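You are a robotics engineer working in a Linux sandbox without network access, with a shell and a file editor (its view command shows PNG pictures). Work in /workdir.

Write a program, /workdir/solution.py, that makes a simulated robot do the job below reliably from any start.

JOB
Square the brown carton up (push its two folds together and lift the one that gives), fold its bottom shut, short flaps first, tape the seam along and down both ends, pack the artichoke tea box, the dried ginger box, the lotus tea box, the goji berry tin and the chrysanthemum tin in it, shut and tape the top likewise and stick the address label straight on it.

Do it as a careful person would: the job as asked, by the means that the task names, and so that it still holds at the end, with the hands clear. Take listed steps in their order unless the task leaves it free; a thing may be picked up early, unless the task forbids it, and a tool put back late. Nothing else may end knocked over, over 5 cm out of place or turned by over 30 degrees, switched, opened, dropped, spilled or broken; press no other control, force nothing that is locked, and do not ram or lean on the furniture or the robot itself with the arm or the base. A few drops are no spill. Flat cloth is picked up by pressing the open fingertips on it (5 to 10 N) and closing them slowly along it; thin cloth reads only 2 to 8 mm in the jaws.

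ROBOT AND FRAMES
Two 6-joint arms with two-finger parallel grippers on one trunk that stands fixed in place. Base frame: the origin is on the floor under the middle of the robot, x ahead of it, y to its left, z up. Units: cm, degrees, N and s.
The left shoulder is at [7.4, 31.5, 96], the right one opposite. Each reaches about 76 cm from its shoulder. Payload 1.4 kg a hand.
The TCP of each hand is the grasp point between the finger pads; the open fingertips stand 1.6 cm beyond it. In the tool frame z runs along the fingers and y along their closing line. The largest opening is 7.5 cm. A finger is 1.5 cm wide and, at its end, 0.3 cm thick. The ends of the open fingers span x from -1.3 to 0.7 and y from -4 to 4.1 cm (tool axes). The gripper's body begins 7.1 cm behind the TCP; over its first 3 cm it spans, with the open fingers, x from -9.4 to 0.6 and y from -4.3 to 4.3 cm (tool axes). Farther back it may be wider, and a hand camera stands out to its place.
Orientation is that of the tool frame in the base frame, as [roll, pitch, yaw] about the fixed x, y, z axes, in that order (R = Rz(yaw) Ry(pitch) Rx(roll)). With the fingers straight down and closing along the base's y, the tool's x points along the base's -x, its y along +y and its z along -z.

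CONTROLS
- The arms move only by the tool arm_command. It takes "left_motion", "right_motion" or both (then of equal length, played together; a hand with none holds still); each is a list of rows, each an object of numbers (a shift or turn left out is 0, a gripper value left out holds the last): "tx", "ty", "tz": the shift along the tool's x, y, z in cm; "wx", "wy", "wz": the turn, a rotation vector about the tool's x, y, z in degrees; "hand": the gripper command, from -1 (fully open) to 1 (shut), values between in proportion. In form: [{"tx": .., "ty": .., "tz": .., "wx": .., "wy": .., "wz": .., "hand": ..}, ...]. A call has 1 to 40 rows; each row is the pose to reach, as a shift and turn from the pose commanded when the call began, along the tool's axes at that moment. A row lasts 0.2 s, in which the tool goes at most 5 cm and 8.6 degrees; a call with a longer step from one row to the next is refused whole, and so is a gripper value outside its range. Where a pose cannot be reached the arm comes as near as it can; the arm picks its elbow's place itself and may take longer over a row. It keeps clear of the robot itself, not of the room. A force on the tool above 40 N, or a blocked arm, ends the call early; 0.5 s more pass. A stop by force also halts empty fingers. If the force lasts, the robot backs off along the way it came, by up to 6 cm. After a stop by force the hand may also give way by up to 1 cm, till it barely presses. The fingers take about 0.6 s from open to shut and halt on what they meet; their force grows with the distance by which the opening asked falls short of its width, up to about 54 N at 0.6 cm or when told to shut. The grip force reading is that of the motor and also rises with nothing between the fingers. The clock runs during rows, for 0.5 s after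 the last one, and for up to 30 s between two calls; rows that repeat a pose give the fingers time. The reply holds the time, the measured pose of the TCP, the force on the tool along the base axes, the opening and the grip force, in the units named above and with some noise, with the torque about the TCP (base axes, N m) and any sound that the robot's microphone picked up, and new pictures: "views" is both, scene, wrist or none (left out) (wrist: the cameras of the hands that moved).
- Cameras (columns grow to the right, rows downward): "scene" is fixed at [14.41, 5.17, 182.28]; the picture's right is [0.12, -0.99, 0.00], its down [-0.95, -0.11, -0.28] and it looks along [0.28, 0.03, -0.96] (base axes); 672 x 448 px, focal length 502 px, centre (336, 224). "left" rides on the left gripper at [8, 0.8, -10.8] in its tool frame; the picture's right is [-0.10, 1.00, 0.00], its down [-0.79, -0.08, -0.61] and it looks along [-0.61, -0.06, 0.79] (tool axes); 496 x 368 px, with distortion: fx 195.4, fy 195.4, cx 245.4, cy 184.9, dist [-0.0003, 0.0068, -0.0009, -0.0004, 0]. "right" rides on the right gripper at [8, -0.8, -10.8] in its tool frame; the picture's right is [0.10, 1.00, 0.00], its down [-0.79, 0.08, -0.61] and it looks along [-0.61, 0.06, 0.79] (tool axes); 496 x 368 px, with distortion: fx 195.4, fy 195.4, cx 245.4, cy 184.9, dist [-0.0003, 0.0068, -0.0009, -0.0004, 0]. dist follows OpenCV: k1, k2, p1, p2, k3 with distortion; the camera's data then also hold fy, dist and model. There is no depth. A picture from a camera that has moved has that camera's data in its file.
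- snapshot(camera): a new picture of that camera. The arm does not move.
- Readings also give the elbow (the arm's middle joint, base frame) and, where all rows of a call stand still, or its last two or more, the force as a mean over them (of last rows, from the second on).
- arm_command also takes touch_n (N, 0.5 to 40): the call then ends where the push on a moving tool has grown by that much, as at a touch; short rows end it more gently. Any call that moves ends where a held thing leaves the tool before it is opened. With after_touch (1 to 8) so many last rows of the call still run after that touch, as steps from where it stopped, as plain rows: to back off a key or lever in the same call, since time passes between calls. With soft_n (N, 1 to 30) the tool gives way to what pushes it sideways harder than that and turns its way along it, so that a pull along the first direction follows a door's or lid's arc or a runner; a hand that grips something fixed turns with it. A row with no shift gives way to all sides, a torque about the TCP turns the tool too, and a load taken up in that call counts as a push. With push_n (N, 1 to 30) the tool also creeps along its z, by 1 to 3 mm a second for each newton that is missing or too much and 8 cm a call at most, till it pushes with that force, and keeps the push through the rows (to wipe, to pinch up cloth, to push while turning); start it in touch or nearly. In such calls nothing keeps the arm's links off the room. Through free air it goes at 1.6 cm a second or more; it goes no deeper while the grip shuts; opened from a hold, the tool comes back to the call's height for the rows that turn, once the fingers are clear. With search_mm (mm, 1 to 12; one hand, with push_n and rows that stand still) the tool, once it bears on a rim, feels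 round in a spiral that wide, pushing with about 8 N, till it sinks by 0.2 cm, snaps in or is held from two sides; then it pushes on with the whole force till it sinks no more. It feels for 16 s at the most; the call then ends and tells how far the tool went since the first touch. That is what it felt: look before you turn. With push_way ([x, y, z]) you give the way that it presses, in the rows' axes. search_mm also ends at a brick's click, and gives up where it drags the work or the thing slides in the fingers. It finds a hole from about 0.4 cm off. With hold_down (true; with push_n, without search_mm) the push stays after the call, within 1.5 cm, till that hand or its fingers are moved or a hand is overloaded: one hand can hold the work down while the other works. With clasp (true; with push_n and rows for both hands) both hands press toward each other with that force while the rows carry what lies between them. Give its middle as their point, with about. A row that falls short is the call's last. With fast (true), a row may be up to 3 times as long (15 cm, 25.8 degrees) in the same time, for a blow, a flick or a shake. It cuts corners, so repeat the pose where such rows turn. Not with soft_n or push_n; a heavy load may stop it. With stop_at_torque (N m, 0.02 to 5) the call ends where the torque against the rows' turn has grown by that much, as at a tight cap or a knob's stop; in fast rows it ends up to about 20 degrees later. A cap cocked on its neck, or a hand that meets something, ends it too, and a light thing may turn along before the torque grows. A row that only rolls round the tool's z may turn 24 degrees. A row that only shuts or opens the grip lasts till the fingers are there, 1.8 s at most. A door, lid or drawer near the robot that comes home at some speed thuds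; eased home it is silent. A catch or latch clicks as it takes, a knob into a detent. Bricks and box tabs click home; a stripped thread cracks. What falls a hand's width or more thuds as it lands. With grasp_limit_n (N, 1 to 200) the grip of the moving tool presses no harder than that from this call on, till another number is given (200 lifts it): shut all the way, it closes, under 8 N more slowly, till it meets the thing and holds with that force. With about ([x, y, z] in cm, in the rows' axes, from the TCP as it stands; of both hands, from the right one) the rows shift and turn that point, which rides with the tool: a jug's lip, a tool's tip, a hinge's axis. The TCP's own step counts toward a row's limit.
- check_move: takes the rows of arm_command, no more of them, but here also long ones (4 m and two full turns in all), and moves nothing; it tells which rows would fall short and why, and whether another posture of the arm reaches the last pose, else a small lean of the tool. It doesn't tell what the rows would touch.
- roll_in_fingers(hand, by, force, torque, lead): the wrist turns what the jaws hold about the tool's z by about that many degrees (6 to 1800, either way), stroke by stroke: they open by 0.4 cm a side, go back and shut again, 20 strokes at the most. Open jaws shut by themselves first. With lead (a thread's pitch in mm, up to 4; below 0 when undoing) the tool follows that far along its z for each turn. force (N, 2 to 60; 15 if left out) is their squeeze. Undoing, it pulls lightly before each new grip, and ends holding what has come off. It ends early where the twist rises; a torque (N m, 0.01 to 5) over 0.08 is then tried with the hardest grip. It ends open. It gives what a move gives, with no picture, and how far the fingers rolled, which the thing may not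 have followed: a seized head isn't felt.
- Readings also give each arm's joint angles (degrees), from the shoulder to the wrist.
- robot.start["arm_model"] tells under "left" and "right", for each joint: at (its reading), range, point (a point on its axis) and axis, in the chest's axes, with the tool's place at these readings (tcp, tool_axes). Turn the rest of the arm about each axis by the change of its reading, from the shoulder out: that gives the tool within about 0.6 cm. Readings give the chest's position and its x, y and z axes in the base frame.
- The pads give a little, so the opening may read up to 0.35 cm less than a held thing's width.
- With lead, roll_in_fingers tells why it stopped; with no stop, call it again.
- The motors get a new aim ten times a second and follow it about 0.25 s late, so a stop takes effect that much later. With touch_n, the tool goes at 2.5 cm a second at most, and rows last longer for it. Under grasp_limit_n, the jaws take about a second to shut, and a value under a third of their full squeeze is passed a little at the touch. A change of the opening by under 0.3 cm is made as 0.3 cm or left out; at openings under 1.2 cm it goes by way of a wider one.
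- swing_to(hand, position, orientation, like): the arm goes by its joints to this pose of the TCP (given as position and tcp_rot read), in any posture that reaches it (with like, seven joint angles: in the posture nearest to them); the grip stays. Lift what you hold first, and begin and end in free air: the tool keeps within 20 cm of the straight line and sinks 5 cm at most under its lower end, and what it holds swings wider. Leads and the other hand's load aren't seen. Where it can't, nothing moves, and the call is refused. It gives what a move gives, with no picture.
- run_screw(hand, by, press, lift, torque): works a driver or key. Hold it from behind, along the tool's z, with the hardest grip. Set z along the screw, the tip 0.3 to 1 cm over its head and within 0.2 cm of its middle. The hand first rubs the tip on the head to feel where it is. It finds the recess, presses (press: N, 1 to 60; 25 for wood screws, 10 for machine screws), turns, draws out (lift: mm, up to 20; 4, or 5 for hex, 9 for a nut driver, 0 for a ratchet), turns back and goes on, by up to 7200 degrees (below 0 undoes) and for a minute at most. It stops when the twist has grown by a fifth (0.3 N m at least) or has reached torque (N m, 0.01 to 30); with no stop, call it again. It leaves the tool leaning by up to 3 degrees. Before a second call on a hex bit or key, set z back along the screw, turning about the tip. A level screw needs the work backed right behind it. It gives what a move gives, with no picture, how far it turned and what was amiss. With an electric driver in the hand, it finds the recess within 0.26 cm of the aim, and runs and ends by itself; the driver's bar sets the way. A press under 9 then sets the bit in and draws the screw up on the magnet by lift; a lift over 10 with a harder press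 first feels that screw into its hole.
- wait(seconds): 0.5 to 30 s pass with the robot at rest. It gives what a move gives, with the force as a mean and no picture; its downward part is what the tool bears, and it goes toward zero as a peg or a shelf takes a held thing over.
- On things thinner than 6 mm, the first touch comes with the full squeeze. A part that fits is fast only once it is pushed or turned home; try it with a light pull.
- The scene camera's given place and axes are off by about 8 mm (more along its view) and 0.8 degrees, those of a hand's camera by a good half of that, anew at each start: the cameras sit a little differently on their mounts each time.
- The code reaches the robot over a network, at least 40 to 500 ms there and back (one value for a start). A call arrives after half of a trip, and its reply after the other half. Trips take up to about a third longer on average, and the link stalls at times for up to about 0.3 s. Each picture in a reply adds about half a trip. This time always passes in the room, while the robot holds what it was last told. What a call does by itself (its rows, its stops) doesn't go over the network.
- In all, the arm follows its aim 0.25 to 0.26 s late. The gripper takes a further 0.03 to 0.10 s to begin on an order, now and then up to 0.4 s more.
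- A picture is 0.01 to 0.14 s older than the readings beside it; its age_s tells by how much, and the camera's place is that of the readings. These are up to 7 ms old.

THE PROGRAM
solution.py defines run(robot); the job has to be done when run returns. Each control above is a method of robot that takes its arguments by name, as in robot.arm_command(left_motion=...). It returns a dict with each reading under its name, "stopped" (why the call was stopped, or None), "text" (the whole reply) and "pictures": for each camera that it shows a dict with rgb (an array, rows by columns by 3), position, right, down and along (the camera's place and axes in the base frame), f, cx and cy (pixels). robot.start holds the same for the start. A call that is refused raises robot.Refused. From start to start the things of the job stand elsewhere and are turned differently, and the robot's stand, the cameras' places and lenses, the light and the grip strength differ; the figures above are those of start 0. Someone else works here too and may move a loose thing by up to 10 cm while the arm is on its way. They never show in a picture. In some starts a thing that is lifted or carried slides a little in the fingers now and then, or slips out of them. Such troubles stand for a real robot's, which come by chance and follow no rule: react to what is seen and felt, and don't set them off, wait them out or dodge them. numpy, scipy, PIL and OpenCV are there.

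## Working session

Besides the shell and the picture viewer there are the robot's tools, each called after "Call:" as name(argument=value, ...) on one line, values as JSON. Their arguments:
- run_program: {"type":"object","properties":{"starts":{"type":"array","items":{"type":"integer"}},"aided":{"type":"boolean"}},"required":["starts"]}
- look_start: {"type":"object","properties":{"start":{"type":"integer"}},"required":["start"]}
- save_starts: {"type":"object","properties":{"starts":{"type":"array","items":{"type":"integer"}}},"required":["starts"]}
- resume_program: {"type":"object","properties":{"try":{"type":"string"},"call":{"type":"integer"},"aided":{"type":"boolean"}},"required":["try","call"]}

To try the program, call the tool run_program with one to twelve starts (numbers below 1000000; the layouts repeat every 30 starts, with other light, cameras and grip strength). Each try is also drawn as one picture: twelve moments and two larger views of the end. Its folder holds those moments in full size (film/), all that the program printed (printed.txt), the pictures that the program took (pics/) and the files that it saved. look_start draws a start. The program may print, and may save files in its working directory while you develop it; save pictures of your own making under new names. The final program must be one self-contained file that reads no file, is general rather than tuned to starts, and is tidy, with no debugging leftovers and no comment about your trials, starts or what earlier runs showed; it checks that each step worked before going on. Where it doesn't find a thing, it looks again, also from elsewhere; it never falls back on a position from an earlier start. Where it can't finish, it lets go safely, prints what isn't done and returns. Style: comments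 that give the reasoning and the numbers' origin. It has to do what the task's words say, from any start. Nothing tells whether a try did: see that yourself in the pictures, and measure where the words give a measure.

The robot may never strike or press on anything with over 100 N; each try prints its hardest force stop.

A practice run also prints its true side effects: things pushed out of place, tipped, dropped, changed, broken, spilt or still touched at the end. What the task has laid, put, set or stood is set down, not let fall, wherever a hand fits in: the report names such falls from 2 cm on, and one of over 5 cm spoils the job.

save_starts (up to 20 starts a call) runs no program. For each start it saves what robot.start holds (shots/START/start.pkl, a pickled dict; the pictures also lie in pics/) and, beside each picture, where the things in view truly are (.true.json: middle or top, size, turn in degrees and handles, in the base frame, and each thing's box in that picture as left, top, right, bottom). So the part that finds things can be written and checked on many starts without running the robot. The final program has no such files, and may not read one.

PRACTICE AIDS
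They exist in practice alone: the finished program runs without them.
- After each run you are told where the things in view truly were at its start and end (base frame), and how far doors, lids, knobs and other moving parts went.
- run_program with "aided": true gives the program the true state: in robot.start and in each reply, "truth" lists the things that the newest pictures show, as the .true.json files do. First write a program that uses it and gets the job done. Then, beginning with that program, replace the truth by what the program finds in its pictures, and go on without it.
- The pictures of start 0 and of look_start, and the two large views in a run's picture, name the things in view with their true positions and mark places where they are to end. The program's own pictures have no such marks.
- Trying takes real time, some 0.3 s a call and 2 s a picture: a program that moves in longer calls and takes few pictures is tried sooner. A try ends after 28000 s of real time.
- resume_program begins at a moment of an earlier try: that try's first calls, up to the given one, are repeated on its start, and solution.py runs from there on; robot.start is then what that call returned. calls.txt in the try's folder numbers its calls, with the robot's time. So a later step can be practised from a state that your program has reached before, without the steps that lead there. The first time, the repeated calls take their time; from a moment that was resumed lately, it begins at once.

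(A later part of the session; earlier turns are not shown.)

```bash
cd /workdir; cat src/a_geom.py src/b_move.py src/z_dev.py
```

```text
import math

import cv2
import numpy as np
from scipy.optimize import least_squares
from scipy.spatial.transform import Rotation

SIDES = ('left', 'right')
X, Y, Z = np.eye(3)


def vec(*v):
    return np.array(v, float)


def norm(v):
    return float(np.linalg.norm(v))


def unit(v):
    return np.asarray(v, float) / norm(v)


def sin(deg):
    return math.sin(math.radians(deg))


def cos(deg):
    return math.cos(math.radians(deg))


def wrap(deg, period=360):
    return (deg + period / 2) % period - period / 2


def heading(v):
    return math.degrees(math.atan2(v[1], v[0]))


def turn(v):
    """Rotation matrix of a rotation vector in degrees."""
    return cv2.Rodrigues(np.radians(np.asarray(v, float)))[0]


def turn_of(R):
    return np.degrees(Rotation.from_matrix(R).as_rotvec())


def nearest_rotation(M):
    u, _, vt = np.linalg.svd(M)
    return u @ vt


def frame(z, y):
    """Axes with z as given and y as near to the given one as it can be."""
    z = unit(z)
    x = unit(np.cross(y, z))
    return np.column_stack([x, np.cross(z, x), z])


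def tool(yaw=0, pitch=0, roll=0, spin=0):
    """Fingers down, then spun about themselves, raised to point ahead (pitch),
    leaned to point to the left (roll) and turned about the vertical (yaw)."""
    return turn(yaw * Z) @ turn(roll * X) @ turn(-pitch * Y) @ frame(-Z, Y) @ turn(spin * Z)


class Pose:
    """A place and its axes; 'a @ b' is b, given in a's axes."""

    def __init__(self, p=(0, 0, 0), R=None):
        self.p = np.array(p, float)
        self.R = np.eye(3) if R is None else R

    def __matmul__(self, other):
        if isinstance(other, Pose):
            return Pose(self.p + self.R @ other.p, self.R @ other.R)
        return self.p + np.asarray(other, float) @ self.R.T

    def __add__(self, shift):
        return Pose(self.p + shift, self.R)

    def inv(self):
        return Pose(-self.R.T @ self.p, self.R.T)

    def toward(self, other, share):
        return Pose(self.p + share * (other.p - self.p), self.R @ turn(share * turn_of(self.R.T @ other.R)))

    def gap(self, other):
        return norm(other.p - self.p), norm(turn_of(self.R.T @ other.R))


TIP = vec(0, 0, 1.6)  # the fingertips in the tool frame


def tip_at(point, R):
    return Pose(point - R @ TIP, R)


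JOINTS = [0, 1, 3, 4, 5, 6]  # the third of the seven readings belongs to no joint


class Chain:
    """Kinematics of one arm, from the robot's own arm model."""

    def __init__(self, start, side):
        model, chest = start['arm_model'][side], np.array(start['chest position'])
        self.zero = np.array(model['at'])[JOINTS]
        self.low, self.high = np.array(model['range'])[JOINTS].T
        self.points = np.array(model['point'])[JOINTS] + chest
        self.axes = np.array([unit(model['axis'][j]) for j in JOINTS])
        self.tcp = Pose(np.array(model['tcp']) + chest, nearest_rotation(np.array(model['tool_axes']).T))

    def links(self, q):
        """The tool's pose, and each joint's point and axis."""
        R, t, points, axes = np.eye(3), np.zeros(3), [], []
        for point, axis, angle in zip(self.points, self.axes, q - self.zero):
            points.append(R @ point + t)
            axes.append(R @ axis)
            Q = turn(axis * angle)
            t, R = t + R @ (point - Q @ point), R @ Q
        return Pose(t, R) @ self.tcp, np.array(points), np.array(axes)

    def pose(self, q):
        return self.links(q)[0]

    def track(self, goal, q):
        """Joint angles for a pose, in the posture nearest to q, and what is missed (cm)."""
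        q = np.array(q, float)
        for _ in range(40):
            now, points, axes = self.links(q)
            miss = np.r_[goal.p - now.p, 20 * np.radians(turn_of(goal.R @ now.R.T))]
            if norm(miss) < 0.02:
                break
            jac = np.vstack([np.cross(axes, now.p - points).T, 20 * axes.T])
            step = np.degrees(jac.T @ np.linalg.solve(jac @ jac.T + 0.3 * np.eye(6), miss))
            q = np.clip(q + step * min(1, 20 / abs(step).max()), self.low, self.high)
        return q, norm(miss)

    def solve(self, goal):
        """Joint angles for a pose, with the arm pointing at it, and what is missed."""
        base = -heading(goal @ vec(-4.4, 0, -16.6) - self.points[0])
        best = None
        for wrist in ((30, 90, 0), (-30, 90, 90), (-30, 90, -90)):
            found = self.track(goal, [base, 30, 100, *wrist])
            if best is None or found[1] < best[1]:
                best = found
            if best[1] < 0.05:
                break
        return best

    def margin(self, q):
        return float(np.minimum(q - self.low, self.high - q).min())


# The joints act as springs (N m per radian; from how far the tool gives under a known force).
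STIFFNESS = vec(80, 80, 80, 10, 10, 10)
ROW_S = 0.2


class Arms:
    """Moves the arms to poses in the base frame. The robot takes rows relative to the
    pose last commanded, so that pose (the aim) is kept here."""

    def __init__(self, robot, start):
        self.robot = robot
        self.chain = {s: Chain(start, s) for s in SIDES}
        self.reply = robot.start
        self.aim = {s: self.pose(s) for s in SIDES}

    def call(self, control, **args):
        reply = getattr(self.robot, control)(**args)
        if control != 'snapshot':
            self.reply = reply
        return reply

    def pose(self, side):
        angles = self.reply[side + '_tcp_rot']
        return Pose(self.reply[side + '_position'], Rotation.from_euler('xyz', angles, degrees=True).as_matrix())

    def tip(self, side):
        return self.pose(side) @ TIP

    def joints(self, side):
        return np.array(self.reply[side + '_joint angles'])[JOINTS]

    def width(self, side):
        return self.reply[side + '_width']

    def pressing(self, side, pose, force, at=TIP):
        """The aim at which a hand that is held at this pose pushes with this force."""
        chain = self.chain[side]
        q, _ = chain.track(pose, self.joints(side))
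        now, points, axes = chain.links(q)
        torque = np.cross(axes, (now @ at - points) / 100) @ force
        return chain.pose(q + np.degrees(torque / STIFFNESS)) @ now.inv() @ pose

    def move(self, speed=20, spin=40, opening=None, rest=0, **args):
        """Straight lines through the poses given as left= and right= (cm/s, degrees/s).
        Returns why the robot stopped, or None."""
        ways = {s: args.pop(s) for s in SIDES if s in args}
        ways = {s: [w] if isinstance(w, Pose) else w for s, w in ways.items()}
        rows = {s: [self.aim[s]] for s in ways}
        for k in range(max(map(len, ways.values()))):
            legs = {s: (rows[s][-1], way[min(k, len(way) - 1)]) for s, way in ways.items()}
            far, round_ = np.max([a.gap(b) for a, b in legs.values()], axis=0)
            count = max(1, math.ceil(max(far / speed, round_ / spin) / ROW_S - 1e-6))
            for s, (a, b) in legs.items():
                rows[s] += [a.toward(b, (i + 1) / count) for i in range(count)]
        rows = {s: r[1:] + r[-1:] * rest for s, r in rows.items()}
        for first in range(0, len(next(iter(rows.values()))), 40):
            part = {s: r[first:first + 40] for s, r in rows.items()}
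            motions = {s + '_motion': [self.row(s, p, opening) for p in part[s]] for s in part}
            reply = self.call('arm_command', **motions, **args)
            for s in part:
                short = s + ' hand out of reach' in reply['text']
                self.aim[s] = self.pose(s) if reply['stopped'] or short else part[s][-1]
            if reply['stopped']:
                return reply['stopped']
        return None

    def row(self, side, pose, opening):
        step = self.aim[side].inv() @ pose
        row = dict(zip(('tx', 'ty', 'tz', 'wx', 'wy', 'wz'), map(float, np.r_[step.p, turn_of(step.R)].round(4))))
        if opening and side in opening:
            row['hand'] = float(np.clip(1 - 2 * opening[side] / 7.5, -1, 1))
        return row

    def grip(self, side, opening, **args):
        return self.move(**{side: self.aim[side]}, opening={side: opening}, rest=2, **args)

    def by_joints(self, side, *goals):
        """Poses along the way on which the joints turn evenly from goal to goal."""
        chain, way = self.chain[side], [self.aim[side]]
        q, _ = chain.track(way[0], self.joints(side))
        for goal in goals:
            end, _ = chain.solve(goal)
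            fine = [chain.pose(q + t * (end - q)) for t in np.linspace(0, 1, 81)[1:]]
            for pose, after in zip(fine, fine[1:]):
                far, round_ = way[-1].gap(after)
                if far > 3.9 or round_ > 7.9:
                    way.append(pose)
            way.append(goal)
            q = end
        return way[1:]

    def travel(self, opening=None, **goals):
        ways = {s: self.by_joints(s, *([g] if isinstance(g, Pose) else g)) for s, g in goals.items()}
        return self.move(**ways, opening=opening)

# ---------------- development layer ----------------
import json, time, os
np.set_printoptions(suppress=True, linewidth=200)
_LOG = open('log.txt', 'w'); _DAT = open('dat.jsonl', 'w')
def print(*a):
    _LOG.write(' '.join(map(str, a)) + '\n'); _LOG.flush()
FP = {29: [20.4, 2.1, 185], 59: [14, 56.4, 167.4], 89: [26, 3.5, 181.4], 119: [17.9, -17, 178.9], 149: [16, 36.9, 176.8], 179: [17.2, 1.3, 182.7], 209: [24.4, -20.2, 177.9], 239: [30.6, -62.7, 146.9], 269: [15, -59.6, 194.8], 299: [10.7, 29.4, 207.9], 329: [21.9, 15.8, 183.9], 359: [21.5, 1.5, 181.6]}
def variant(robot):
    c = np.array(robot.start['pictures']['scene']['position'])
    return int(np.argmin([norm(c - p) for p in FP.values()]))
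def f1(v): return '(' + ' '.join('%.1f' % x for x in v) + ')'
class Dev(Arms):
    def __init__(s, robot, start=None):
        super().__init__(robot, start or robot.start); s.n = 0; s.T = {}; s.take(robot.start)
    def take(s, r):
        s.new = {t['name'].replace('brown carton ', ''): t for t in r.get('truth', [])}; s.T.update(s.new)
    def call(s, control, **kw):
        s.n += 1; r = super().call(control, **kw); s.take(r)
        extra = [l[:150] for l in r['text'].split('\n') if l and not l.startswith(('left_', 'right_', 'chest', 'clock', 'left joints', 'right joints', 'stopped'))]
        if control != 'snapshot' and (extra or r['stopped']): print('   >>', s.n, (r['stopped'] or '')[:80], *[e for e in extra if 'stops so far' not in e])
        return r
    def snap(s, *cams):
        for c in cams: r = s.call('snapshot', camera=c)
        return r
    def show(s, tag='', hands=SIDES, more=''):
        _DAT.write(json.dumps(dict(n=s.n, tag=tag, cmd={h: [s.aim[h].p.tolist(), s.aim[h].R.tolist()] for h in SIDES}, r={k: v for k, v in s.reply.items() if k not in ('pictures', 'text', 'arm_model')})) + '\n'); _DAT.flush()
        o = '%d %s' % (s.n, tag)
        for h in hands:
            o += ' |%s %s e%.1f F%s' % (h[0], f1(s.tip(h)), s.pose(h).gap(s.aim[h])[0], str(np.round(s.reply[h + '_wrist_force']).astype(int).tolist()).replace(',', ''))
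            if 0.1 < s.width(h) < 7.3: o += ' w%.2f' % s.width(h)
        print(o, more)
        if hasattr(type(s.robot), 'mark'): s.robot.mark(tag)
    def carton(s):
        c = s.T.get('brown carton')
        return 'C ' + ('%s y%.0f t%.0f ' % (f1(c['centre']), c['yaw'], c['tilt']) if c else '') + ' '.join('%s=%.0f' % (''.join(w[0] for w in n.split()), t['now']) for n, t in s.T.items() if 'now' in t and ('wall' in n and n in s.new or 'flap' in n and abs(t['now']) > 1))
    def thing(s, name):
        t = s.T.get(name)
        return '' if not t else '%s y%.0f t%.0f z%s %s' % (f1(t['centre']), t['yaw'], t['tilt'], f1(t['foot_top_z']), f1(t['handles'][0]) if 'handles' in t else '')
def look_pose(side, place, target, down):
    sg = 1 if side == 'left' else -1
    Rc = nearest_rotation(np.column_stack([[-0.10 * sg, 1, 0], [-0.79, -0.08 * sg, -0.61], [-0.61, -0.06 * sg, 0.79]]))
    return Pose(place, frame(vec(*target) - place, down)) @ Pose([8, 0.8 * sg, -10.8], Rc).inv()
def run(robot):
    try: main(robot)
    except Exception:
        import traceback; print(traceback.format_exc()[-900:])
        if hasattr(type(robot), 'mark'): raise
```

```bash
cd /workdir; cat exp/e6.py; cat tmp/fake.py
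```

```text
HOME = dict(left=Pose([28, 40, 100], tool(0, 20)), right=Pose([28, -40, 100], tool(0, 20)))
def squaring(x, tries):
    x.T.setdefault('brown carton', dict(centre=[46.8, 1, 74.2], yaw=-90, tilt=0)); x.travel(opening=dict(left=0, right=0), **HOME); x.snap('scene')
    for (lp, lr, lz, rp, rr, rz, lift) in tries:
        c = vec(*x.T['brown carton']['centre'][:2], 74) - 4 * Y
        RL, RR = tool(0, lp, -lr), tool(0, rp, rr)
        A, C = c + [-1.5, 15.3, 0], c + [-1.5, -22.3, 0]
        L = lambda P, f=0: x.pressing('left', tip_at(P, RL), -f * Y)
        R = lambda P, f=0: x.pressing('right', tip_at(P, RR), f * Y)
        x.travel(left=L(A + [0, 1.2, 10]), right=R(C + [0, -1.2, 10]))
        x.move(left=L(A + [0, 1.2, 1.5]), right=R(C + [0, -1.2, 1.5]), speed=15)
        x.move(left=L(A + [0, 1.2, -2]), speed=2.5, touch_n=5); x.move(right=R(C + [0, -1.2, -2]), speed=2.5, touch_n=5)
        A[2], C[2] = x.tip('left')[2] + lz, x.tip('right')[2] + rz
        print('TRY', (lp, lr, lz, rp, rr, rz, lift), f1(x.tip('left')), f1(x.tip('right')))
        x.move(left=L(A + [0, 1.2, 0]), right=R(C + [0, -1.2, 0]), speed=3)
        x.move(left=L(A, 2), right=R(C, 2), speed=3); x.move(left=L(A, 6), right=R(C, 6), speed=6); x.show('f6')
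        for f in (10, 18, 24, 30):
            x.move(left=L(A, f), right=R(C + lift * Z, f), speed=6)
            op = max([180 - t['now'] if n == 'back wall' else t['now'] for n, t in x.new.items() if 'wall' in n] + [0])
            if op > 8 or norm(x.tip('left') - x.tip('right')) < 35: break
        x.show('f%d' % f, more=x.carton())
        if op > 8: return A, C, L, RR
        x.move(left=L(A), right=R(C + lift * Z), speed=8)
        x.move(left=[L(A + [0, 1, 1]), L(A + [0, 1, 8])], right=[R(C + [0, -1.2, 1]), R(C + [0, -1.2, 8])], speed=10)
def erect(x, A, C, L, RR):
    B = C + 15.2 * Y; B[2] = 74.35
    arc = lambda th, r=15.2: r * vec(0, -cos(th), sin(th))
    R = lambda P, f=0, Q=RR: x.pressing('right', tip_at(P, Q), f * Y)
    for th in (35, 55, 70, 85):
        x.move(left=L(A, 4), right=R(B + arc(th), 4), speed=8); x.show('th%d' % th, more=x.carton())
    x.snap('scene')
    return B, arc
def overbend(x, B, arc):
    x.move(left=x.aim['left'] + [0, 1, 14], speed=15); x.travel(left=HOME['left'])
    x.show('alone', more=x.carton())
    Q = x.aim['right'].R; p = x.tip('right')
    x.move(right=[tip_at(B + arc(45), Q), tip_at(B + arc(35, 19), Q)], speed=8); x.show('rel', more=x.carton())
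def EG(x, grips):
    x.travel(right=HOME['right'], left=Pose([30, 40, 98], tool(45, 10)))
    gun = lambda: x.thing('red tape gun')
    x.travel(right=look_pose('right', vec(36, -2, 92), (38, 24, 77), X + Y - Z)); x.snap('right')
    for k, (al, dz, u) in enumerate(grips):
        hand = lambda G: G @ Pose([u, 3.1, dz], frame([sin(al), 0, -cos(al)], -Y))
        t = x.T['red tape gun']; G0 = Pose(t['centre'], turn(t['yaw'] * Z)) @ Pose([14.1, -4.9, 0]); print('GRIP', al, dz, u)
        x.travel(left=hand(G0) + 9 * Z, opening=dict(left=5))
        x.move(left=hand(G0), speed=8); x.grip('left', 0); x.show('grip', ['left'], gun())
        for dz2 in (2, 5, 9):
            x.move(left=hand(G0) + dz2 * Z, speed=5); x.show('lift', ['left'], gun())
            if x.width('left') < 1: break
            if dz2 == 5: x.snap('right')
        if x.width('left') < 1: continue
        x.call('wait', seconds=2); x.show('wait', ['left'], gun() + str(x.reply.get('left_mean force')))
        if k == len(grips) - 1: break
        x.move(left=hand(G0), speed=6); x.grip('left', 5); x.move(left=hand(G0) + 9 * Z)
    if x.width('left') < 1: return
    psi = 60; d = vec(cos(psi), sin(psi), 0); n = np.cross(Z, d)
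    def G(P, lean):
        uu = -Z * cos(lean) - d * sin(lean); return Pose(P, np.column_stack([uu, np.cross(n, uu), n]))
    P = vec(43, -10, 76.5)
    x.travel(right=HOME['right'])
    x.travel(left=[hand(G0) + 16 * Z, hand(G(P + 8 * Z, 15))]); x.show('over', ['left'], gun())
    RP = tool(85, 35); pin = vec(50, -17, 75.2)
    x.travel(right=tip_at(pin + 4 * Z, RP), opening=dict(right=0)); x.move(right=x.pressing('right', tip_at(pin, RP), -12 * Z), speed=5); x.snap('right')
    x.show('pin', more=gun())
    x.move(left=hand(G(P - 3 * Z, 15)), speed=2.5, touch_n=4); x.show('touch', ['left'], gun()); x.snap('right')
    P[2] = (x.pose('left') @ hand(Pose()).inv()).p[2]
    roller = hand(Pose()).inv().p
    for s in (0, 3, 6, 9, 12):
        x.move(left=x.pressing('left', hand(G(P + s * d, 15)), -6 * Z, roller), speed=4); x.show('draw', ['left'], gun() + ' ' + x.carton())
    x.snap('right', 'scene')
    x.move(left=hand(G(P + 14 * d + 3 * Z, 15)), speed=4); x.show('up', ['left'], gun()); x.snap('right')
    for lean, s, z in ((-15, 15, 3.5), (-35, 17, 3.5), (-50, 20, 5), (-50, 24, 6), (-30, 27, 12)):
        x.move(left=hand(G(P + s * d + z * Z, lean)), speed=6, spin=25); x.show('tip%d' % lean, ['left'], gun()); x.snap('right')
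    x.snap('scene'); print([n for n in x.T])
def EL(x, pitch, spin):
    x.travel(opening=dict(right=3), **HOME); x.snap('scene')
    lab = lambda: x.thing('address label')
    R = tool(0, pitch, 0, spin); E = vec(57.7 - 5.7, -31.5, 81.5)
    x.travel(right=Pose(E - 5 * X + 8 * Z, R), left=look_pose('left', vec(44, 6, 90), (52, -30, 82), Z))
    x.move(right=Pose(E - 4 * X, R), speed=10); x.snap('right', 'left')
    x.move(right=Pose(E + 0.2 * X, R), speed=5); x.show('at', ['right'], lab()); x.snap('right', 'left')
    x.grip('right', 0); x.show('grip', ['right'], lab())
    for k in (2, 5, 10):
        x.move(right=Pose(E - k * X + 0.3 * k * Z, R), speed=5); x.show('pull', ['right'], lab()); x.snap('left')
    x.snap('right')
    R2 = tool(15, pitch - 8, 0, spin); P = vec(46, -20, 78.)
    x.move(right=[Pose(E - 10 * X + 9 * Z, R), Pose(P + 10 * Z, R2)], speed=10); x.show('carry', ['right'], lab()); x.snap('right', 'left')
    for dz in (3, 0, -1.5):
        x.move(right=Pose(P + dz * Z, R2), speed=5); x.show('down', ['right'], lab()); x.snap('left')
    x.snap('right')
    x.grip('right', 1.5); x.show('open', ['right'], lab()); x.snap('left')
    x.move(right=Pose(P + [-4, -3, 0], R2), speed=5); x.show('back', ['right'], lab()); x.snap('right', 'left', 'scene')
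def ES(x, tries):
    r = squaring(x, tries)
    if r: overbend(x, *erect(x, *r))
def main(robot):
    x = Dev(robot); V = variant(robot)
    ok = (18, 30, .1, 22, 45, .5, 1.5)
    S = [[(18, 30, 0, 22, 45, 0, 3), (18, 30, 0, 22, 20, 0, 3), (18, 36, 0, 22, 60, 0, 3), (18, 10, 0, 22, 45, 0, 5), ok], [(18, 5, 0, 22, 5, 0, 1.5), (18, 15, 0, 22, 15, 0, 2), (18, -10, 0, 22, -10, 0, 2), (18, 15, 0, 22, 30, .3, 2), ok],
         [ok, (18, 36, 0, 22, 45, .3, 3), (18, 36, 0, 22, 45, .6, 3), ok]]
    if V < 2: EG(x, [[(0, -0.2, -19.5), (0, -1, -23.5), (0, -1, -19.5)], [(30, -1, -19.5), (0, -1, -18), (15, -1, -19.5)]][V])
    elif V < 5: ES(x, S[V - 2])
    else: EL(x, 66, 90)
"""offline stand-in: python tmp/fake.py START [draw tags]: kinematics + clearance only"""
import sys,pickle,json,os,importlib.util,numpy as np,cv2
os.makedirs('/workdir/tmp/fk',exist_ok=True); os.chdir('/workdir/tmp/fk')
sp=importlib.util.spec_from_file_location('sol','/workdir/solution.py'); S=importlib.util.module_from_spec(sp); sp.loader.exec_module(S)
from scipy.spatial.transform import Rotation
def box(a,b): return np.array([[x,y,z] for x in(a[0],b[0]) for y in(a[1],b[1]) for z in(a[2],b[2])],float)
def parts(w):
    h=w/2; P=[]
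    for s in(1,-1): P.append(np.array([[x,s*(h+t),1.6] for x in(-1.0,.6) for t in(0,.3)]+[[x,s*(h+t),-6.6] for x in(-7,.8) for t in(0,1.8)]))
    P+=[box((-9.4,-4.3,-10.1),(.6,4.3,-7.1)),box((-7.5,-3,-19.5),(-1.4,3,-10))]
    P.append(box((-2.1,-2.1,-2.4),(2.1,2.1,0))@np.array([[0,1,0],[-.79,0,-.61],[-.61,0,.79]])+[8,0,-10.8]); P.append(box((0,-1,-13.5),(8,1,-12)))
    return P
def dense(P):
    return np.vstack([P]+[(P[:,None]*t+P[None]*(1-t)).reshape(-1,3) for t in(.25,.5)])
class Refused(Exception): pass
class Fake:
    Refused=Refused
    def __init__(s,n):
        s.start=pickle.load(open('/workdir/shots/%d/start.pkl'%n,'rb')); s.start['truth']=sum([json.load(open('/workdir/shots/%d/pics/000_scene.true.json'%k))['things'] for k in(29,27)],[])
        s.K={h:S.Chain(s.start,h) for h in S.SIDES}; s.q={h:np.array(s.start[h+'_joint angles'])[S.JOINTS] for h in S.SIDES}; s.w={h:7.5 for h in S.SIDES}; s.t=0; s.n=0; s.ims=[]; s.extra=[]; s.tags=sys.argv[2:]
    def body(s,h):
        T,P,A=s.K[h].links(s.q[h]); W=T@np.array([-4.45,0,-16.6])
        return [T@p for p in parts(s.w[h])],[(P[1],P[2],4.5),(P[2],P[3],4.5),(P[3],W,4.5)]
    def balls(s,h):
        G,C=s.body(h); g=np.unique(np.vstack([dense(p) for p in G]).round(1),axis=0)
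        return np.vstack([np.c_[g,np.zeros(len(g))]]+[[np.r_[a+(b-a)*t,r] for t in np.linspace(0,1,7)] for a,b,r in C])
    def check(s,W):
        B={h:s.balls(h) for h in S.SIDES}
        for h,b in B.items():
            on=b[:,0]>29; W[h+' table']=min(W.get(h+' table',99),(b[on,2]-b[on,3]-74).min()+2.6 if on.any() else 99)
            b2=b[np.linalg.norm(b[:,:2]-s.K[h].points[0][:2],axis=1)>12]
            W[h+' plate']=min(W.get(h+' plate',99),(np.linalg.norm(np.maximum(abs(b2[:,:3]-[4.5,0,87])-[12,42,2.5],0),axis=1)-b2[:,3]).min())
            m=(b[:,1]<16)&(b[:,1]>-30)&(b[:,2]<108); W[h+' board']=min(W.get(h+' board',99),(68+(b[m,2]-74)*.3-b[m,0]-b[m,3]).min() if m.any() else 99)
            W[h+' joint']=min(W.get(h+' joint',99),s.K[h].margin(s.q[h])-1)
        a,b=B['left'],B['right']; from scipy.spatial.distance import cdist
        W['arms']=min(W.get('arms',99),(cdist(a[:,:3],b[:,:3])-a[:,3:]-b[:,3]).min()-1)
    def reply(s,text='',stopped=None):
        r=dict(s.start,text=text,stopped=stopped,clock=s.t)
        for h in S.SIDES:
            T=s.K[h].pose(s.q[h]); r[h+'_position']=T.p.tolist(); r[h+'_tcp_rot']=Rotation.from_matrix(T.R).as_euler('xyz',degrees=True).tolist(); r[h+'_joint angles']=np.insert(s.q[h],2,0).tolist(); r[h+'_width']=s.w[h]
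        return r
    def snapshot(s,camera): s.n+=1; return s.reply()
    def wait(s,seconds): s.n+=1; s.t+=seconds; return s.reply()
    def arm_command(s,left_motion=None,right_motion=None,touch_n=None,**kw):
        s.n+=1; M={h:m for h,m in(('left',left_motion),('right',right_motion)) if m}; T0={h:s.K[h].pose(s.q[h]) for h in M}; last=dict(T0); W={}; text=''; stop=None
        for i in range(len(next(iter(M.values())))):
            for h in M:
                r=M[h][i]; T=T0[h]@S.Pose([r['tx'],r['ty'],r['tz']],S.turn([r['wx'],r['wy'],r['wz']])); d,a=last[h].gap(T); last[h]=T
                if d>5 or a>8.6: raise Refused('long row %s %.1f %.1f'%(h,d,a))
                if touch_n and (T@S.TIP)[2]<74: T=T+[0,0,74-(T@S.TIP)[2]]; stop='touch'
                q,e=s.K[h].track(T,s.q[h])
                if abs(q-s.q[h]).max()>25: text+='%s jump %s\n'%(h,(q-s.q[h]).round())
                s.q[h]=q
                if e>.1 and 'out of reach' not in text: text+='%s hand out of reach row %d %.1f q%s\n'%(h,i,e,q.round())
                if 'hand' in r: s.w[h]=max((1-r['hand'])*3.75,2.2 if len(M[h])==3 and r['tx']==r['tz']==0 else 0)
            s.t+=.2; s.check(W)
            if stop: break
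        s.t+=.8; bad=' '.join('%s=%.1f'%kv for kv in W.items() if kv[1]<2)
        return s.reply(text+('CLEAR '+bad if bad else ''),stop)
    def mark(s,tag):
        if tag not in s.tags: return
        im=np.full((440,1300,3),255,np.uint8); k=4.4
        views=[lambda P:np.c_[250-P[:,1]*k,400-P[:,0]*k],lambda P:np.c_[740-P[:,1]*k,400-(P[:,2]-60)*k],lambda P:np.c_[960+P[:,0]*k,400-(P[:,2]-60)*k]]
        for v in views:
            def hull(P,c): cv2.polylines(im,[cv2.convexHull(np.int32(v(np.array(P,float))))],True,c,1,cv2.LINE_AA)
            for B in (box((30,-45,72),(75,48,74)),box((-7,-42,85),(16.5,42,89)),box((54,-37.5,74),(66,-25.5,81.5)),box((48,16,74),(68,37,78.8))): hull(B,(170,170,170))
            for P in s.extra: hull(P,(0,130,200))
            for h,c in(('left',(200,0,0)),('right',(0,0,200))):
                G,C=s.body(h)
                for P in G: hull(P,c)
                for a,b,r in C: hull([e+r*np.array(d)/np.linalg.norm(d) for e in(a,b) for d in np.ndindex(3,3,3) for d in[np.array(d)-1] if d.any()],c)
        cv2.putText(im,'%d %s'%(s.n,tag),(5,15),0,.5,(0,0,0)); s.ims.append(im)
if __name__=='__main__':
    for n in sys.argv[1].split(','):
        f=Fake(int(n)); S._LOG.seek(0); S._LOG.truncate()
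        try: S.run(f)
        finally:
            L=open('log.txt').read().split('\n'); print('==',n,'t=%.0f'%f.t,'calls',f.n); o=[];
            import re; last=set()
            for i,a in enumerate(L):
                if a.startswith('   >>') and ('CLEAR' in a or 'reach' in a or 'jump' in a):
                    k=set(re.findall(r'[a-z ]+=|reach|jump',a.replace('CLEAR','.').replace('touch','')))
                    if k-last: print(a[3:150],'<'+next((b for b in L[i:] if b[:1].isdigit()),'')[:14]+'>')
                    last=k
            if f.ims: cv2.imwrite('/workdir/tmp/a.png',np.vstack(f.ims[:6]))
```

```bash
cd /workdir; cat runs/010_start29/log.txt | cut -c1-220 | tail -40; ls runs/010_start29/pics | grep png | tr '\n' ' '; echo; cat runs/010_start59/log.txt | cut -c1-220 | tail -30;  ls runs/010_start59/pics | grep png | tr '\n' ' '; ls runs/010_start179/pics | grep png | tr '\n' ' '; cat tmp/mo.py
```

```text
GRIP 0 -0.2 -19.5
6 grip |l (37.5 34.4 75.3) e0.2 F[-2 0 3] w2.19 (39.8 29.0 76.9) y-88 t1 z(74.0 79.9) (37.7 38.3 76.9)
7 lift |l (36.7 34.7 76.1) e1.3 F[3 3 -6] w2.19 (39.0 29.3 77.4) y-88 t3 z(73.9 80.9) (36.9 38.6 77.7)
8 lift |l (36.7 34.8 79.1) e1.3 F[0 1 -6] w2.19 (39.1 29.4 80.4) y-88 t3 z(76.8 83.9) (37.0 38.7 80.7)
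10 lift |l (36.8 34.8 83.1) e1.2 F[2 0 -6] w2.19 (39.2 29.4 84.4) y-88 t3 z(80.8 88.0) (37.1 38.7 84.7)
11 wait |l (36.8 34.8 83.1) e1.2 F[0 0 -5] w2.19 (39.2 29.4 84.4) y-88 t3 z(80.8 88.0) (37.1 38.7 84.8)[0.12, 0.06, -4.85]
GRIP 0 -1 -23.5
17 grip |l (37.5 38.4 74.4) e0.1 F[-1 0 0] w2.19 (40.2 29.3 76.9) y-86 t0 z(74.0 79.8) (37.8 38.5 76.9)
18 lift |l (36.8 38.8 75.2) e1.3 F[0 1 -5] w2.19 (39.7 29.6 77.3) y-86 t3 z(73.6 80.9) (37.3 38.8 77.6)
19 lift |l (36.9 38.9 78.3) e1.3 F[-2 0 -7] w2.19 (39.7 29.8 80.1) y-86 t3 z(76.3 84.0) (37.3 39.0 80.6)
21 lift |l (36.8 38.7 82.5) e1.1 F[-1 1 -6] w2.19 (39.4 30.1 80.0) y-86 t13 z(73.5 86.5) (37.1 39.1 82.1)
22 wait |l (36.8 38.9 82.4) e1.2 F[0 0 -3] w2.19 (39.4 30.1 80.0) y-86 t13 z(73.4 86.5) (37.1 39.1 82.1)[-0.2, -0.02, -3.54]
GRIP 0 -1 -19.5
28 grip |l (38.2 33.5 74.6) e0.4 F[0 1 2] w2.19 (40.8 28.4 76.9) y-85 t0 z(74.0 79.8) (38.2 37.5 76.9)
29 lift |l (37.2 34.0 75.4) e1.3 F[0 0 -5] w2.19 (39.9 28.9 77.3) y-84 t3 z(73.5 81.0) (37.3 38.0 77.7)
30 lift |l (37.2 34.1 78.2) e1.4 F[0 0 -5] w2.19 (39.9 29.0 80.1) y-84 t4 z(76.2 84.0) (37.3 38.2 80.6)
32 lift |l (37.4 34.1 82.2) e1.3 F[0 1 -7] w2.19 (40.0 29.1 84.1) y-84 t4 z(80.1 88.0) (37.4 38.2 84.6)
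33 wait |l (37.4 34.2 82.2) e1.3 F[0 0 -5] w2.19 (40.0 29.1 84.1) y-84 t4 z(80.1 88.0) (37.4 38.2 84.6)[0.04, 0.06, -4.65]
35 over |l (45.7 -8.9 99.9) e4.2 F[1 -1 -3] w2.19 (42.3 -10.0 93.8) y-148 t83 z(77.2 110.4) (45.0 -7.3 102.5)
38 pin |l (45.7 -8.8 99.8) e4.2 F[0 0 -4] w2.19 |r (48.1 -18.0 75.0) e4.1 F[-5 -2 16] (42.2 -10.0 93.8) y-148 t83 z(77.2 110.4) (45.0 -7.3 102.5)
   >> 39 stopped in row 8 (left hand): the force on the tool changed by as much as was as
39 touch |l (45.7 -9.0 97.3) e0.0 F[0 0 -1] w2.19 (42.4 -10.2 91.4) y-144 t84 z(74.9 108.0) (45.1 -7.4 100.1)
41 draw |l (46.1 -9.4 97.2) e6.2 F[0 0 3] w2.19 (43.3 -11.1 91.4) y-122 t89 z(75.0 107.9) (45.4 -7.6 100.0) C (46.8 1.0 74.4) y-90 t1 bw=178 rw=2
42 draw |l (47.2 -7.6 97.1) e6.3 F[1 -2 3] w2.19 (44.1 -9.6 91.5) y-122 t90 z(75.0 108.0) (46.4 -5.8 99.9) C (46.8 1.0 74.2) y-90 t0 bw=178 rw=2
43 draw |l (48.7 -5.0 97.0) e6.2 F[0 -2 4] w2.19 (45.5 -7.1 91.5) y-122 t90 z(75.0 108.0) (47.9 -3.3 99.9) C (46.8 1.0 74.2) y-90 t0 bw=178 rw=2
44 draw |l (50.3 -2.3 97.0) e6.1 F[1 -3 4] w2.19 (47.1 -4.4 91.5) y-123 t89 z(74.9 108.1) (49.5 -0.6 99.8) C (46.8 1.0 74.2) y-90 t0 bw=178 rw=2
45 draw |l (52.0 0.6 96.9) e5.9 F[0 -1 5] w2.19 (48.8 -1.5 91.5) y-123 t89 z(74.9 108.0) (51.2 2.4 99.8) C (46.8 1.0 74.2) y-90 t0 bw=178 rw=2
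48 up |l (52.7 3.0 97.1) e3.5 F[-2 1 -5] w2.19 (49.1 1.3 91.3) y-139 t84 z(74.6 108.0) (52.0 4.6 99.8)
50 tip-15 |l (48.0 -4.5 95.6) e3.9 F[-4 3 -2] w2.19 (45.9 -3.2 88.7) y84 t83 z(72.1 105.4) (46.5 -4.4 98.1)
52 tip-35 |l (46.2 -7.7 91.8) e3.9 F[-3 4 -2] w2.19 (45.3 -4.6 85.2) y68 t83 z(68.8 101.6) (44.2 -8.5 93.8)
54 tip-50 |l (46.1 -8.2 90.1) e3.1 F[-1 2 -2] w2.19 (46.2 -4.1 84.0) y62 t84 z(69.0 99.0) (43.7 -9.5 91.4)
56 tip-50 |l (48.2 -4.8 90.2) e3.9 F[0 -2 -5] w2.19 (47.9 -0.8 84.1) y64 t83 z(69.0 99.2) (45.6 -6.2 91.5)
58 tip-30 |l (51.9 1.7 100.4) e4.8 F[2 -3 -8] w2.19 (50.2 4.0 93.7) y74 t82 z(76.9 110.4) (49.9 0.9 102.6)
['brown carton', 'artichoke tea box', 'inside', 'dried ginger box', 'lotus tea box', 'goji berry tin', 'chrysanthemum tin', 'address label', 'right bottom flap', 'back bottom flap', 'label feeder', 'red tape gun', 'back 
000_left.png 000_right.png 000_scene.png 004_right.png 011_right.png 025_right.png 038_right.png 048_right.png 050_right.png 058_right.png 059_scene.png 061_right.png 064_right.png 066_right.png 068_right.png 070_right.png 073_right.png 074_scene.png 
10 lift |l (37.1 34.5 81.8) e1.9 F[-2 -1 -5] w2.18 (39.6 29.4 83.4) y-88 t2 z(79.9 87.0) (37.6 38.7 83.7)
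11 wait |l (37.1 34.5 81.8) e1.9 F[0 0 -4] w2.18 (39.6 29.4 83.4) y-88 t2 z(79.9 87.0) (37.6 38.7 83.7)[-0.02, -0.21, -4.9]
GRIP 0 -1 -18
17 grip |l (38.0 32.7 74.5) e0.2 F[-1 0 1] w2.18 (40.2 29.0 76.9) y-88 t1 z(74.0 79.9) (38.2 38.2 76.9)
18 lift |l (37.1 33.2 75.4) e1.4 F[-1 0 -5] w2.18 (39.5 29.4 77.5) y-88 t3 z(73.8 81.2) (37.4 38.7 77.9)
19 lift |l (37.0 33.2 78.3) e1.5 F[-1 0 -6] w2.18 (39.4 29.4 80.4) y-88 t3 z(76.7 84.1) (37.3 38.7 80.8)
21 lift |l (37.3 33.4 82.2) e1.4 F[3 0 -6] w2.18 (39.6 29.5 84.4) y-88 t3 z(80.7 88.1) (37.5 38.7 84.8)
22 wait |l (37.3 33.4 82.2) e1.4 F[1 0 -5] w2.18 (39.6 29.5 84.4) y-88 t3 z(80.7 88.1) (37.5 38.7 84.8)[0.49, -0.15, -5.0]
GRIP 15 -1 -19.5
28 grip |l (38.0 33.9 74.7) e0.4 F[-2 0 4] w2.18 (40.7 29.2 76.9) y-84 t1 z(73.9 80.0) (38.0 38.4 76.9)
29 lift |l (37.4 34.4 75.2) e1.2 F[2 -1 -5] w2.18 (40.2 29.6 77.2) y-85 t3 z(73.6 80.8) (37.6 38.8 77.5)
30 lift |l (37.2 34.5 78.2) e1.4 F[-1 0 -6] w2.18 (40.0 29.8 80.0) y-84 t3 z(76.2 83.8) (37.3 38.9 80.5)
32 lift |l (37.4 34.6 82.0) e1.5 F[5 2 -6] w2.18 (40.1 30.0 83.9) y-84 t4 z(80.0 87.7) (37.5 39.1 84.4)
33 wait |l (37.4 34.7 82.0) e1.5 F[0 0 -5] w2.18 (40.1 30.0 83.9) y-84 t4 z(80.0 87.8) (37.5 39.1 84.4)[0.5, 0.06, -4.9]
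35 over |l (45.4 -8.9 99.2) e4.5 F[3 -4 -4] w2.18 (41.5 -9.6 94.2) y-152 t81 z(77.5 110.8) (44.6 -6.9 102.7)
38 pin |l (45.5 -8.9 99.2) e4.4 F[2 -2 -4] w2.18 |r (48.2 -18.0 75.0) e4.1 F[-3 -2 15] (41.6 -9.6 94.2) y-151 t81 z(77.6 110.9) (44.6 -6.9 102.8)
   >> 39 stopped in row 10 (left hand): the force on the tool changed by as much as was a
39 touch |l (45.3 -8.6 96.3) e0.0 F[-1 1 0] w2.18 (41.6 -9.6 91.5) y-144 t84 z(74.8 108.1) (44.4 -6.6 100.0)
41 draw |l (45.9 -9.3 96.2) e6.1 F[-1 1 8] w2.18 (42.5 -10.5 91.5) y-128 t88 z(74.9 108.0) (44.9 -7.1 100.0) C (46.8 1.0 74.2) y-90 t0 bw=178 rw=2
42 draw |l (47.0 -7.8 96.2) e6.3 F[0 -2 5] w2.18 (43.4 -9.2 91.5) y-126 t89 z(74.9 108.1) (46.0 -5.5 99.9) C (46.8 1.0 74.2) y-90 t0 bw=178 rw=2
43 draw |l (48.5 -5.2 96.1) e6.1 F[1 -2 5] w2.18 (44.8 -6.8 91.5) y-126 t88 z(74.9 108.1) (47.4 -3.0 99.8) C (46.8 1.0 74.2) y-90 t0 bw=178 rw=2
44 draw |l (49.9 -2.5 96.0) e6.0 F[1 -4 6] w2.18 (46.3 -4.1 91.5) y-126 t88 z(74.9 108.1) (48.9 -0.3 99.8) C (46.8 1.0 74.2) y-90 t0 bw=178 rw=2
45 draw |l (51.7 0.4 95.9) e5.7 F[-1 -1 6] w2.18 (48.1 -1.2 91.5) y-126 t88 z(74.8 108.1) (50.7 2.7 99.7) C (46.8 1.0 74.2) y-90 t0 bw=178 rw=2
48 up |l (52.3 3.1 96.1) e3.5 F[0 0 -5] w2.18 (48.4 1.8 91.3) y-141 t83 z(74.6 108.0) (51.4 5.1 99.7)
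50 tip-15 |l (47.7 -4.2 94.7) e3.9 F[-1 0 -4] w2.18 (45.0 -2.8 88.8) y87 t82 z(72.2 105.5) (45.8 -4.0 98.2)
52 tip-35 |l (46.2 -7.5 91.4) e3.3 F[-4 5 -2] w2.18 (44.7 -4.7 85.6) y68 t83 z(69.2 102.1) (43.6 -8.5 94.3)
54 tip-50 |l (46.3 -7.9 89.5) e2.8 F[0 0 -1] w2.18 (45.7 -4.1 84.1) y63 t84 z(69.0 99.1) (43.3 -9.5 91.5)
56 tip-50 |l (48.2 -4.5 89.8) e3.4 F[1 -3 -6] w2.18 (47.3 -0.9 84.3) y64 t83 z(69.3 99.4) (45.0 -6.3 91.8)
58 tip-30 |l (51.6 1.8 100.0) e4.3 F[-1 0 -5] w2.18 (49.4 3.9 94.1) y74 t82 z(77.4 110.9) (49.0 0.8 103.1)
['brown carton', 'artichoke tea box', 'inside', 'dried ginger box', 'lotus tea box', 'goji berry tin', 'chrysanthemum tin', 'address label', 'front bottom flap', 'left bottom flap', 'back bottom flap', 'left wall', 'back
000_left.png 000_right.png 000_scene.png 004_right.png 011_right.png 025_right.png 039_right.png 049_right.png 051_right.png 059_right.png 060_scene.png 062_right.png 065_right.png 067_right.png 069_right.png 072_right.png 074_right.png 075_scene.png 000_left.png 000_right.png 000_scene.png 002_scene.png 006_right.png 007_left.png 009_right.png 010_left.png 014_left.png 016_left.png 018_left.png 019_right.png 022_right.png 023_left.png 025_left.png 027_left.png 030_left.png 031_right.png 033_left.png 035_right.png 036_left.png 037_scene.png import cv2, numpy as np, sys, os
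# usage: mo.py out cols scale files...
out,cols,sc=sys.argv[1],int(sys.argv[2]),float(sys.argv[3])
ims=[]
for f in sys.argv[4:]:
    im=cv2.imread(f); 
    ims.append((im,os.path.basename(f)[:-4]))
h=int(max(i.shape[0] for i,_ in ims)*sc); w=int(max(i.shape[1] for i,_ in ims)*sc)
rows=(len(ims)+cols-1)//cols
M=np.zeros((rows*h,cols*w,3),np.uint8)
for k,(im,n) in enumerate(ims):
    im=cv2.resize(im,None,fx=sc,fy=sc,interpolation=cv2.INTER_AREA if sc<1 else cv2.INTER_CUBIC)[:h,:w]
    cv2.putText(im,n,(3,13),0,0.45,(0,255,255),1,cv2.LINE_AA)
    M[k//cols*h:k//cols*h+im.shape[0],k%cols*w:k%cols*w+im.shape[1]]=im
cv2.imwrite(out,M)
```

View /workdir/start0/pics/000_scene.png

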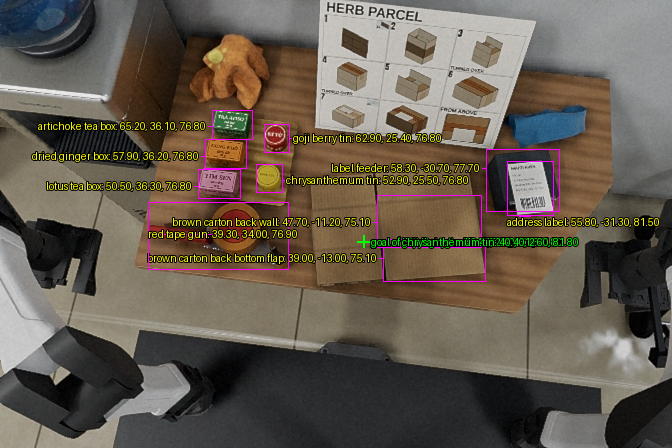

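```bash
cd /workdir; python tmp/mo.py tmp/a.png 2 1.0 runs/010_start29/pics/059_scene.png runs/010_start29/pics/074_scene.png runs/010_start59/pics/060_scene.png runs/010_start59/pics/075_scene.png; R=runs/010_start179/pics; python tmp/mo.py tmp/b.png 4 0.75 $R/006_right.png $R/010_left.png $R/016_left.png $R/018_left.png $R/019_right.png $R/022_right.png $R/023_left.png $R/027_left.png $R/030_left.png $R/031_right.png $R/035_right.png $R/036_left.png
```

```text
(no output)
```

View /workdir/tmp/a.png

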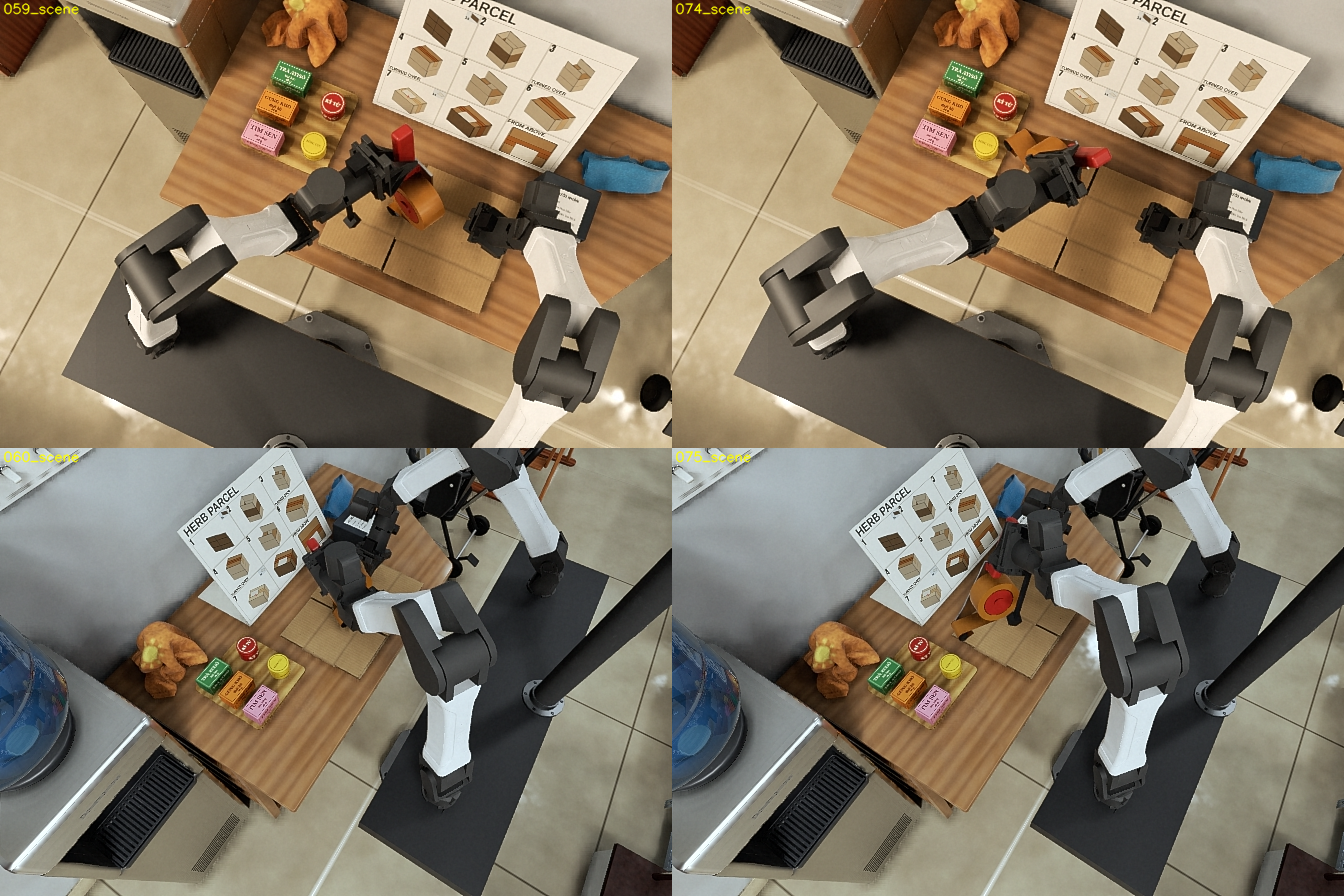

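View /workdir/tmp/b.png

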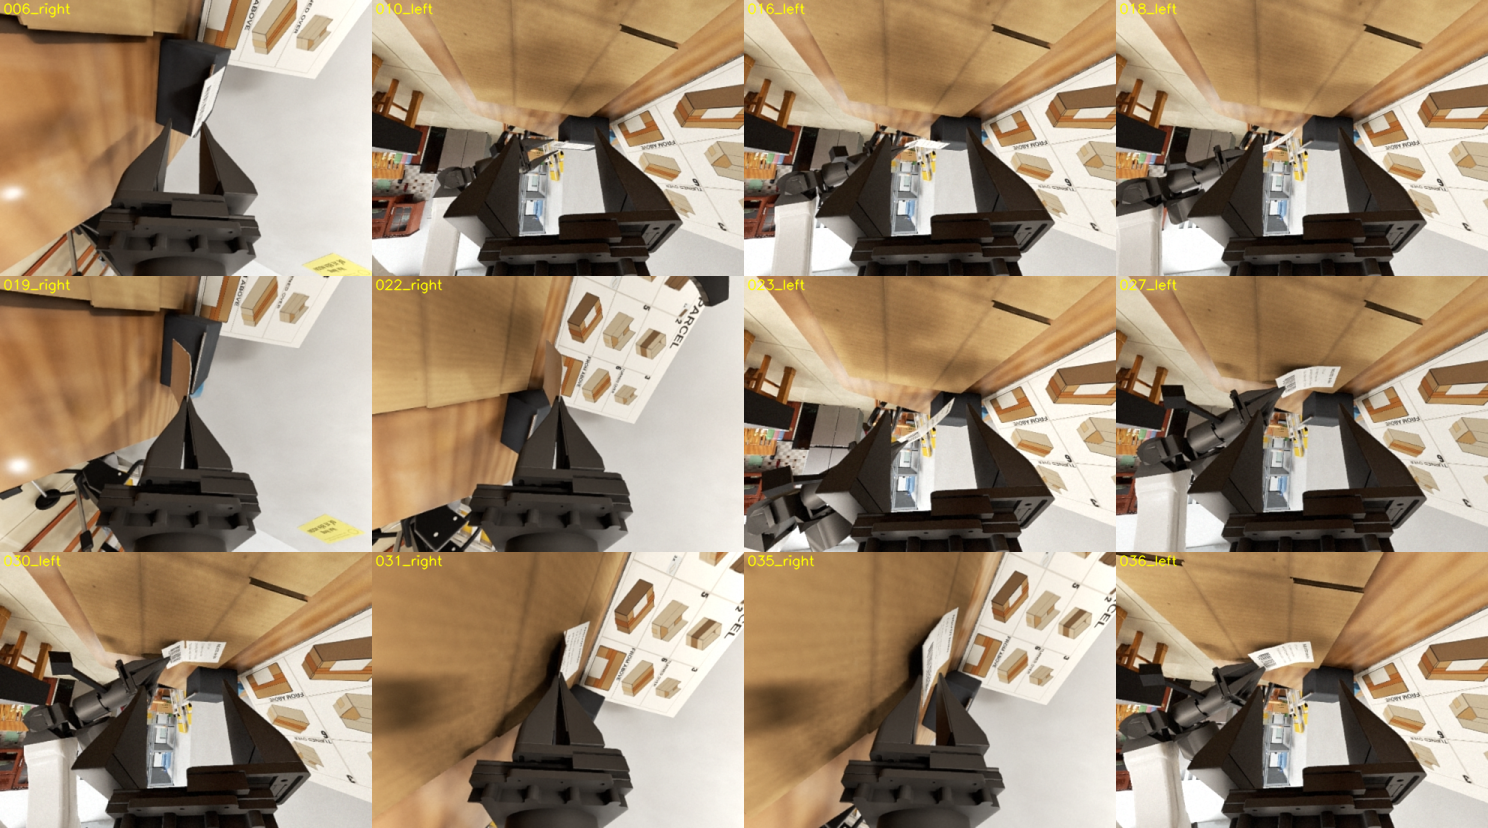

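```bash
cd /workdir; python - <<'E'
import cv2,numpy as np
def c(f,x0,y0,x1,y1,s): 
    return cv2.resize(cv2.imread(f)[y0:y1,x0:x1],(500,400),interpolation=cv2.INTER_CUBIC)
A=[c('runs/010_start59/pics/075_scene.png',250,100,375,200,4),c('runs/010_start29/pics/059_scene.png',340,120,490,240,4),cv2.resize(cv2.imread('runs/010_start29/pics/004_right.png'),(500,400))]
B=[cv2.resize(cv2.imread('runs/010_start59/pics/%s_right.png'%k),(500,400)) for k in('025','067','074')]
cv2.imwrite('tmp/a.png',np.vstack([np.hstack(A),np.hstack(B)]))
E
```

```text
(no output)
```

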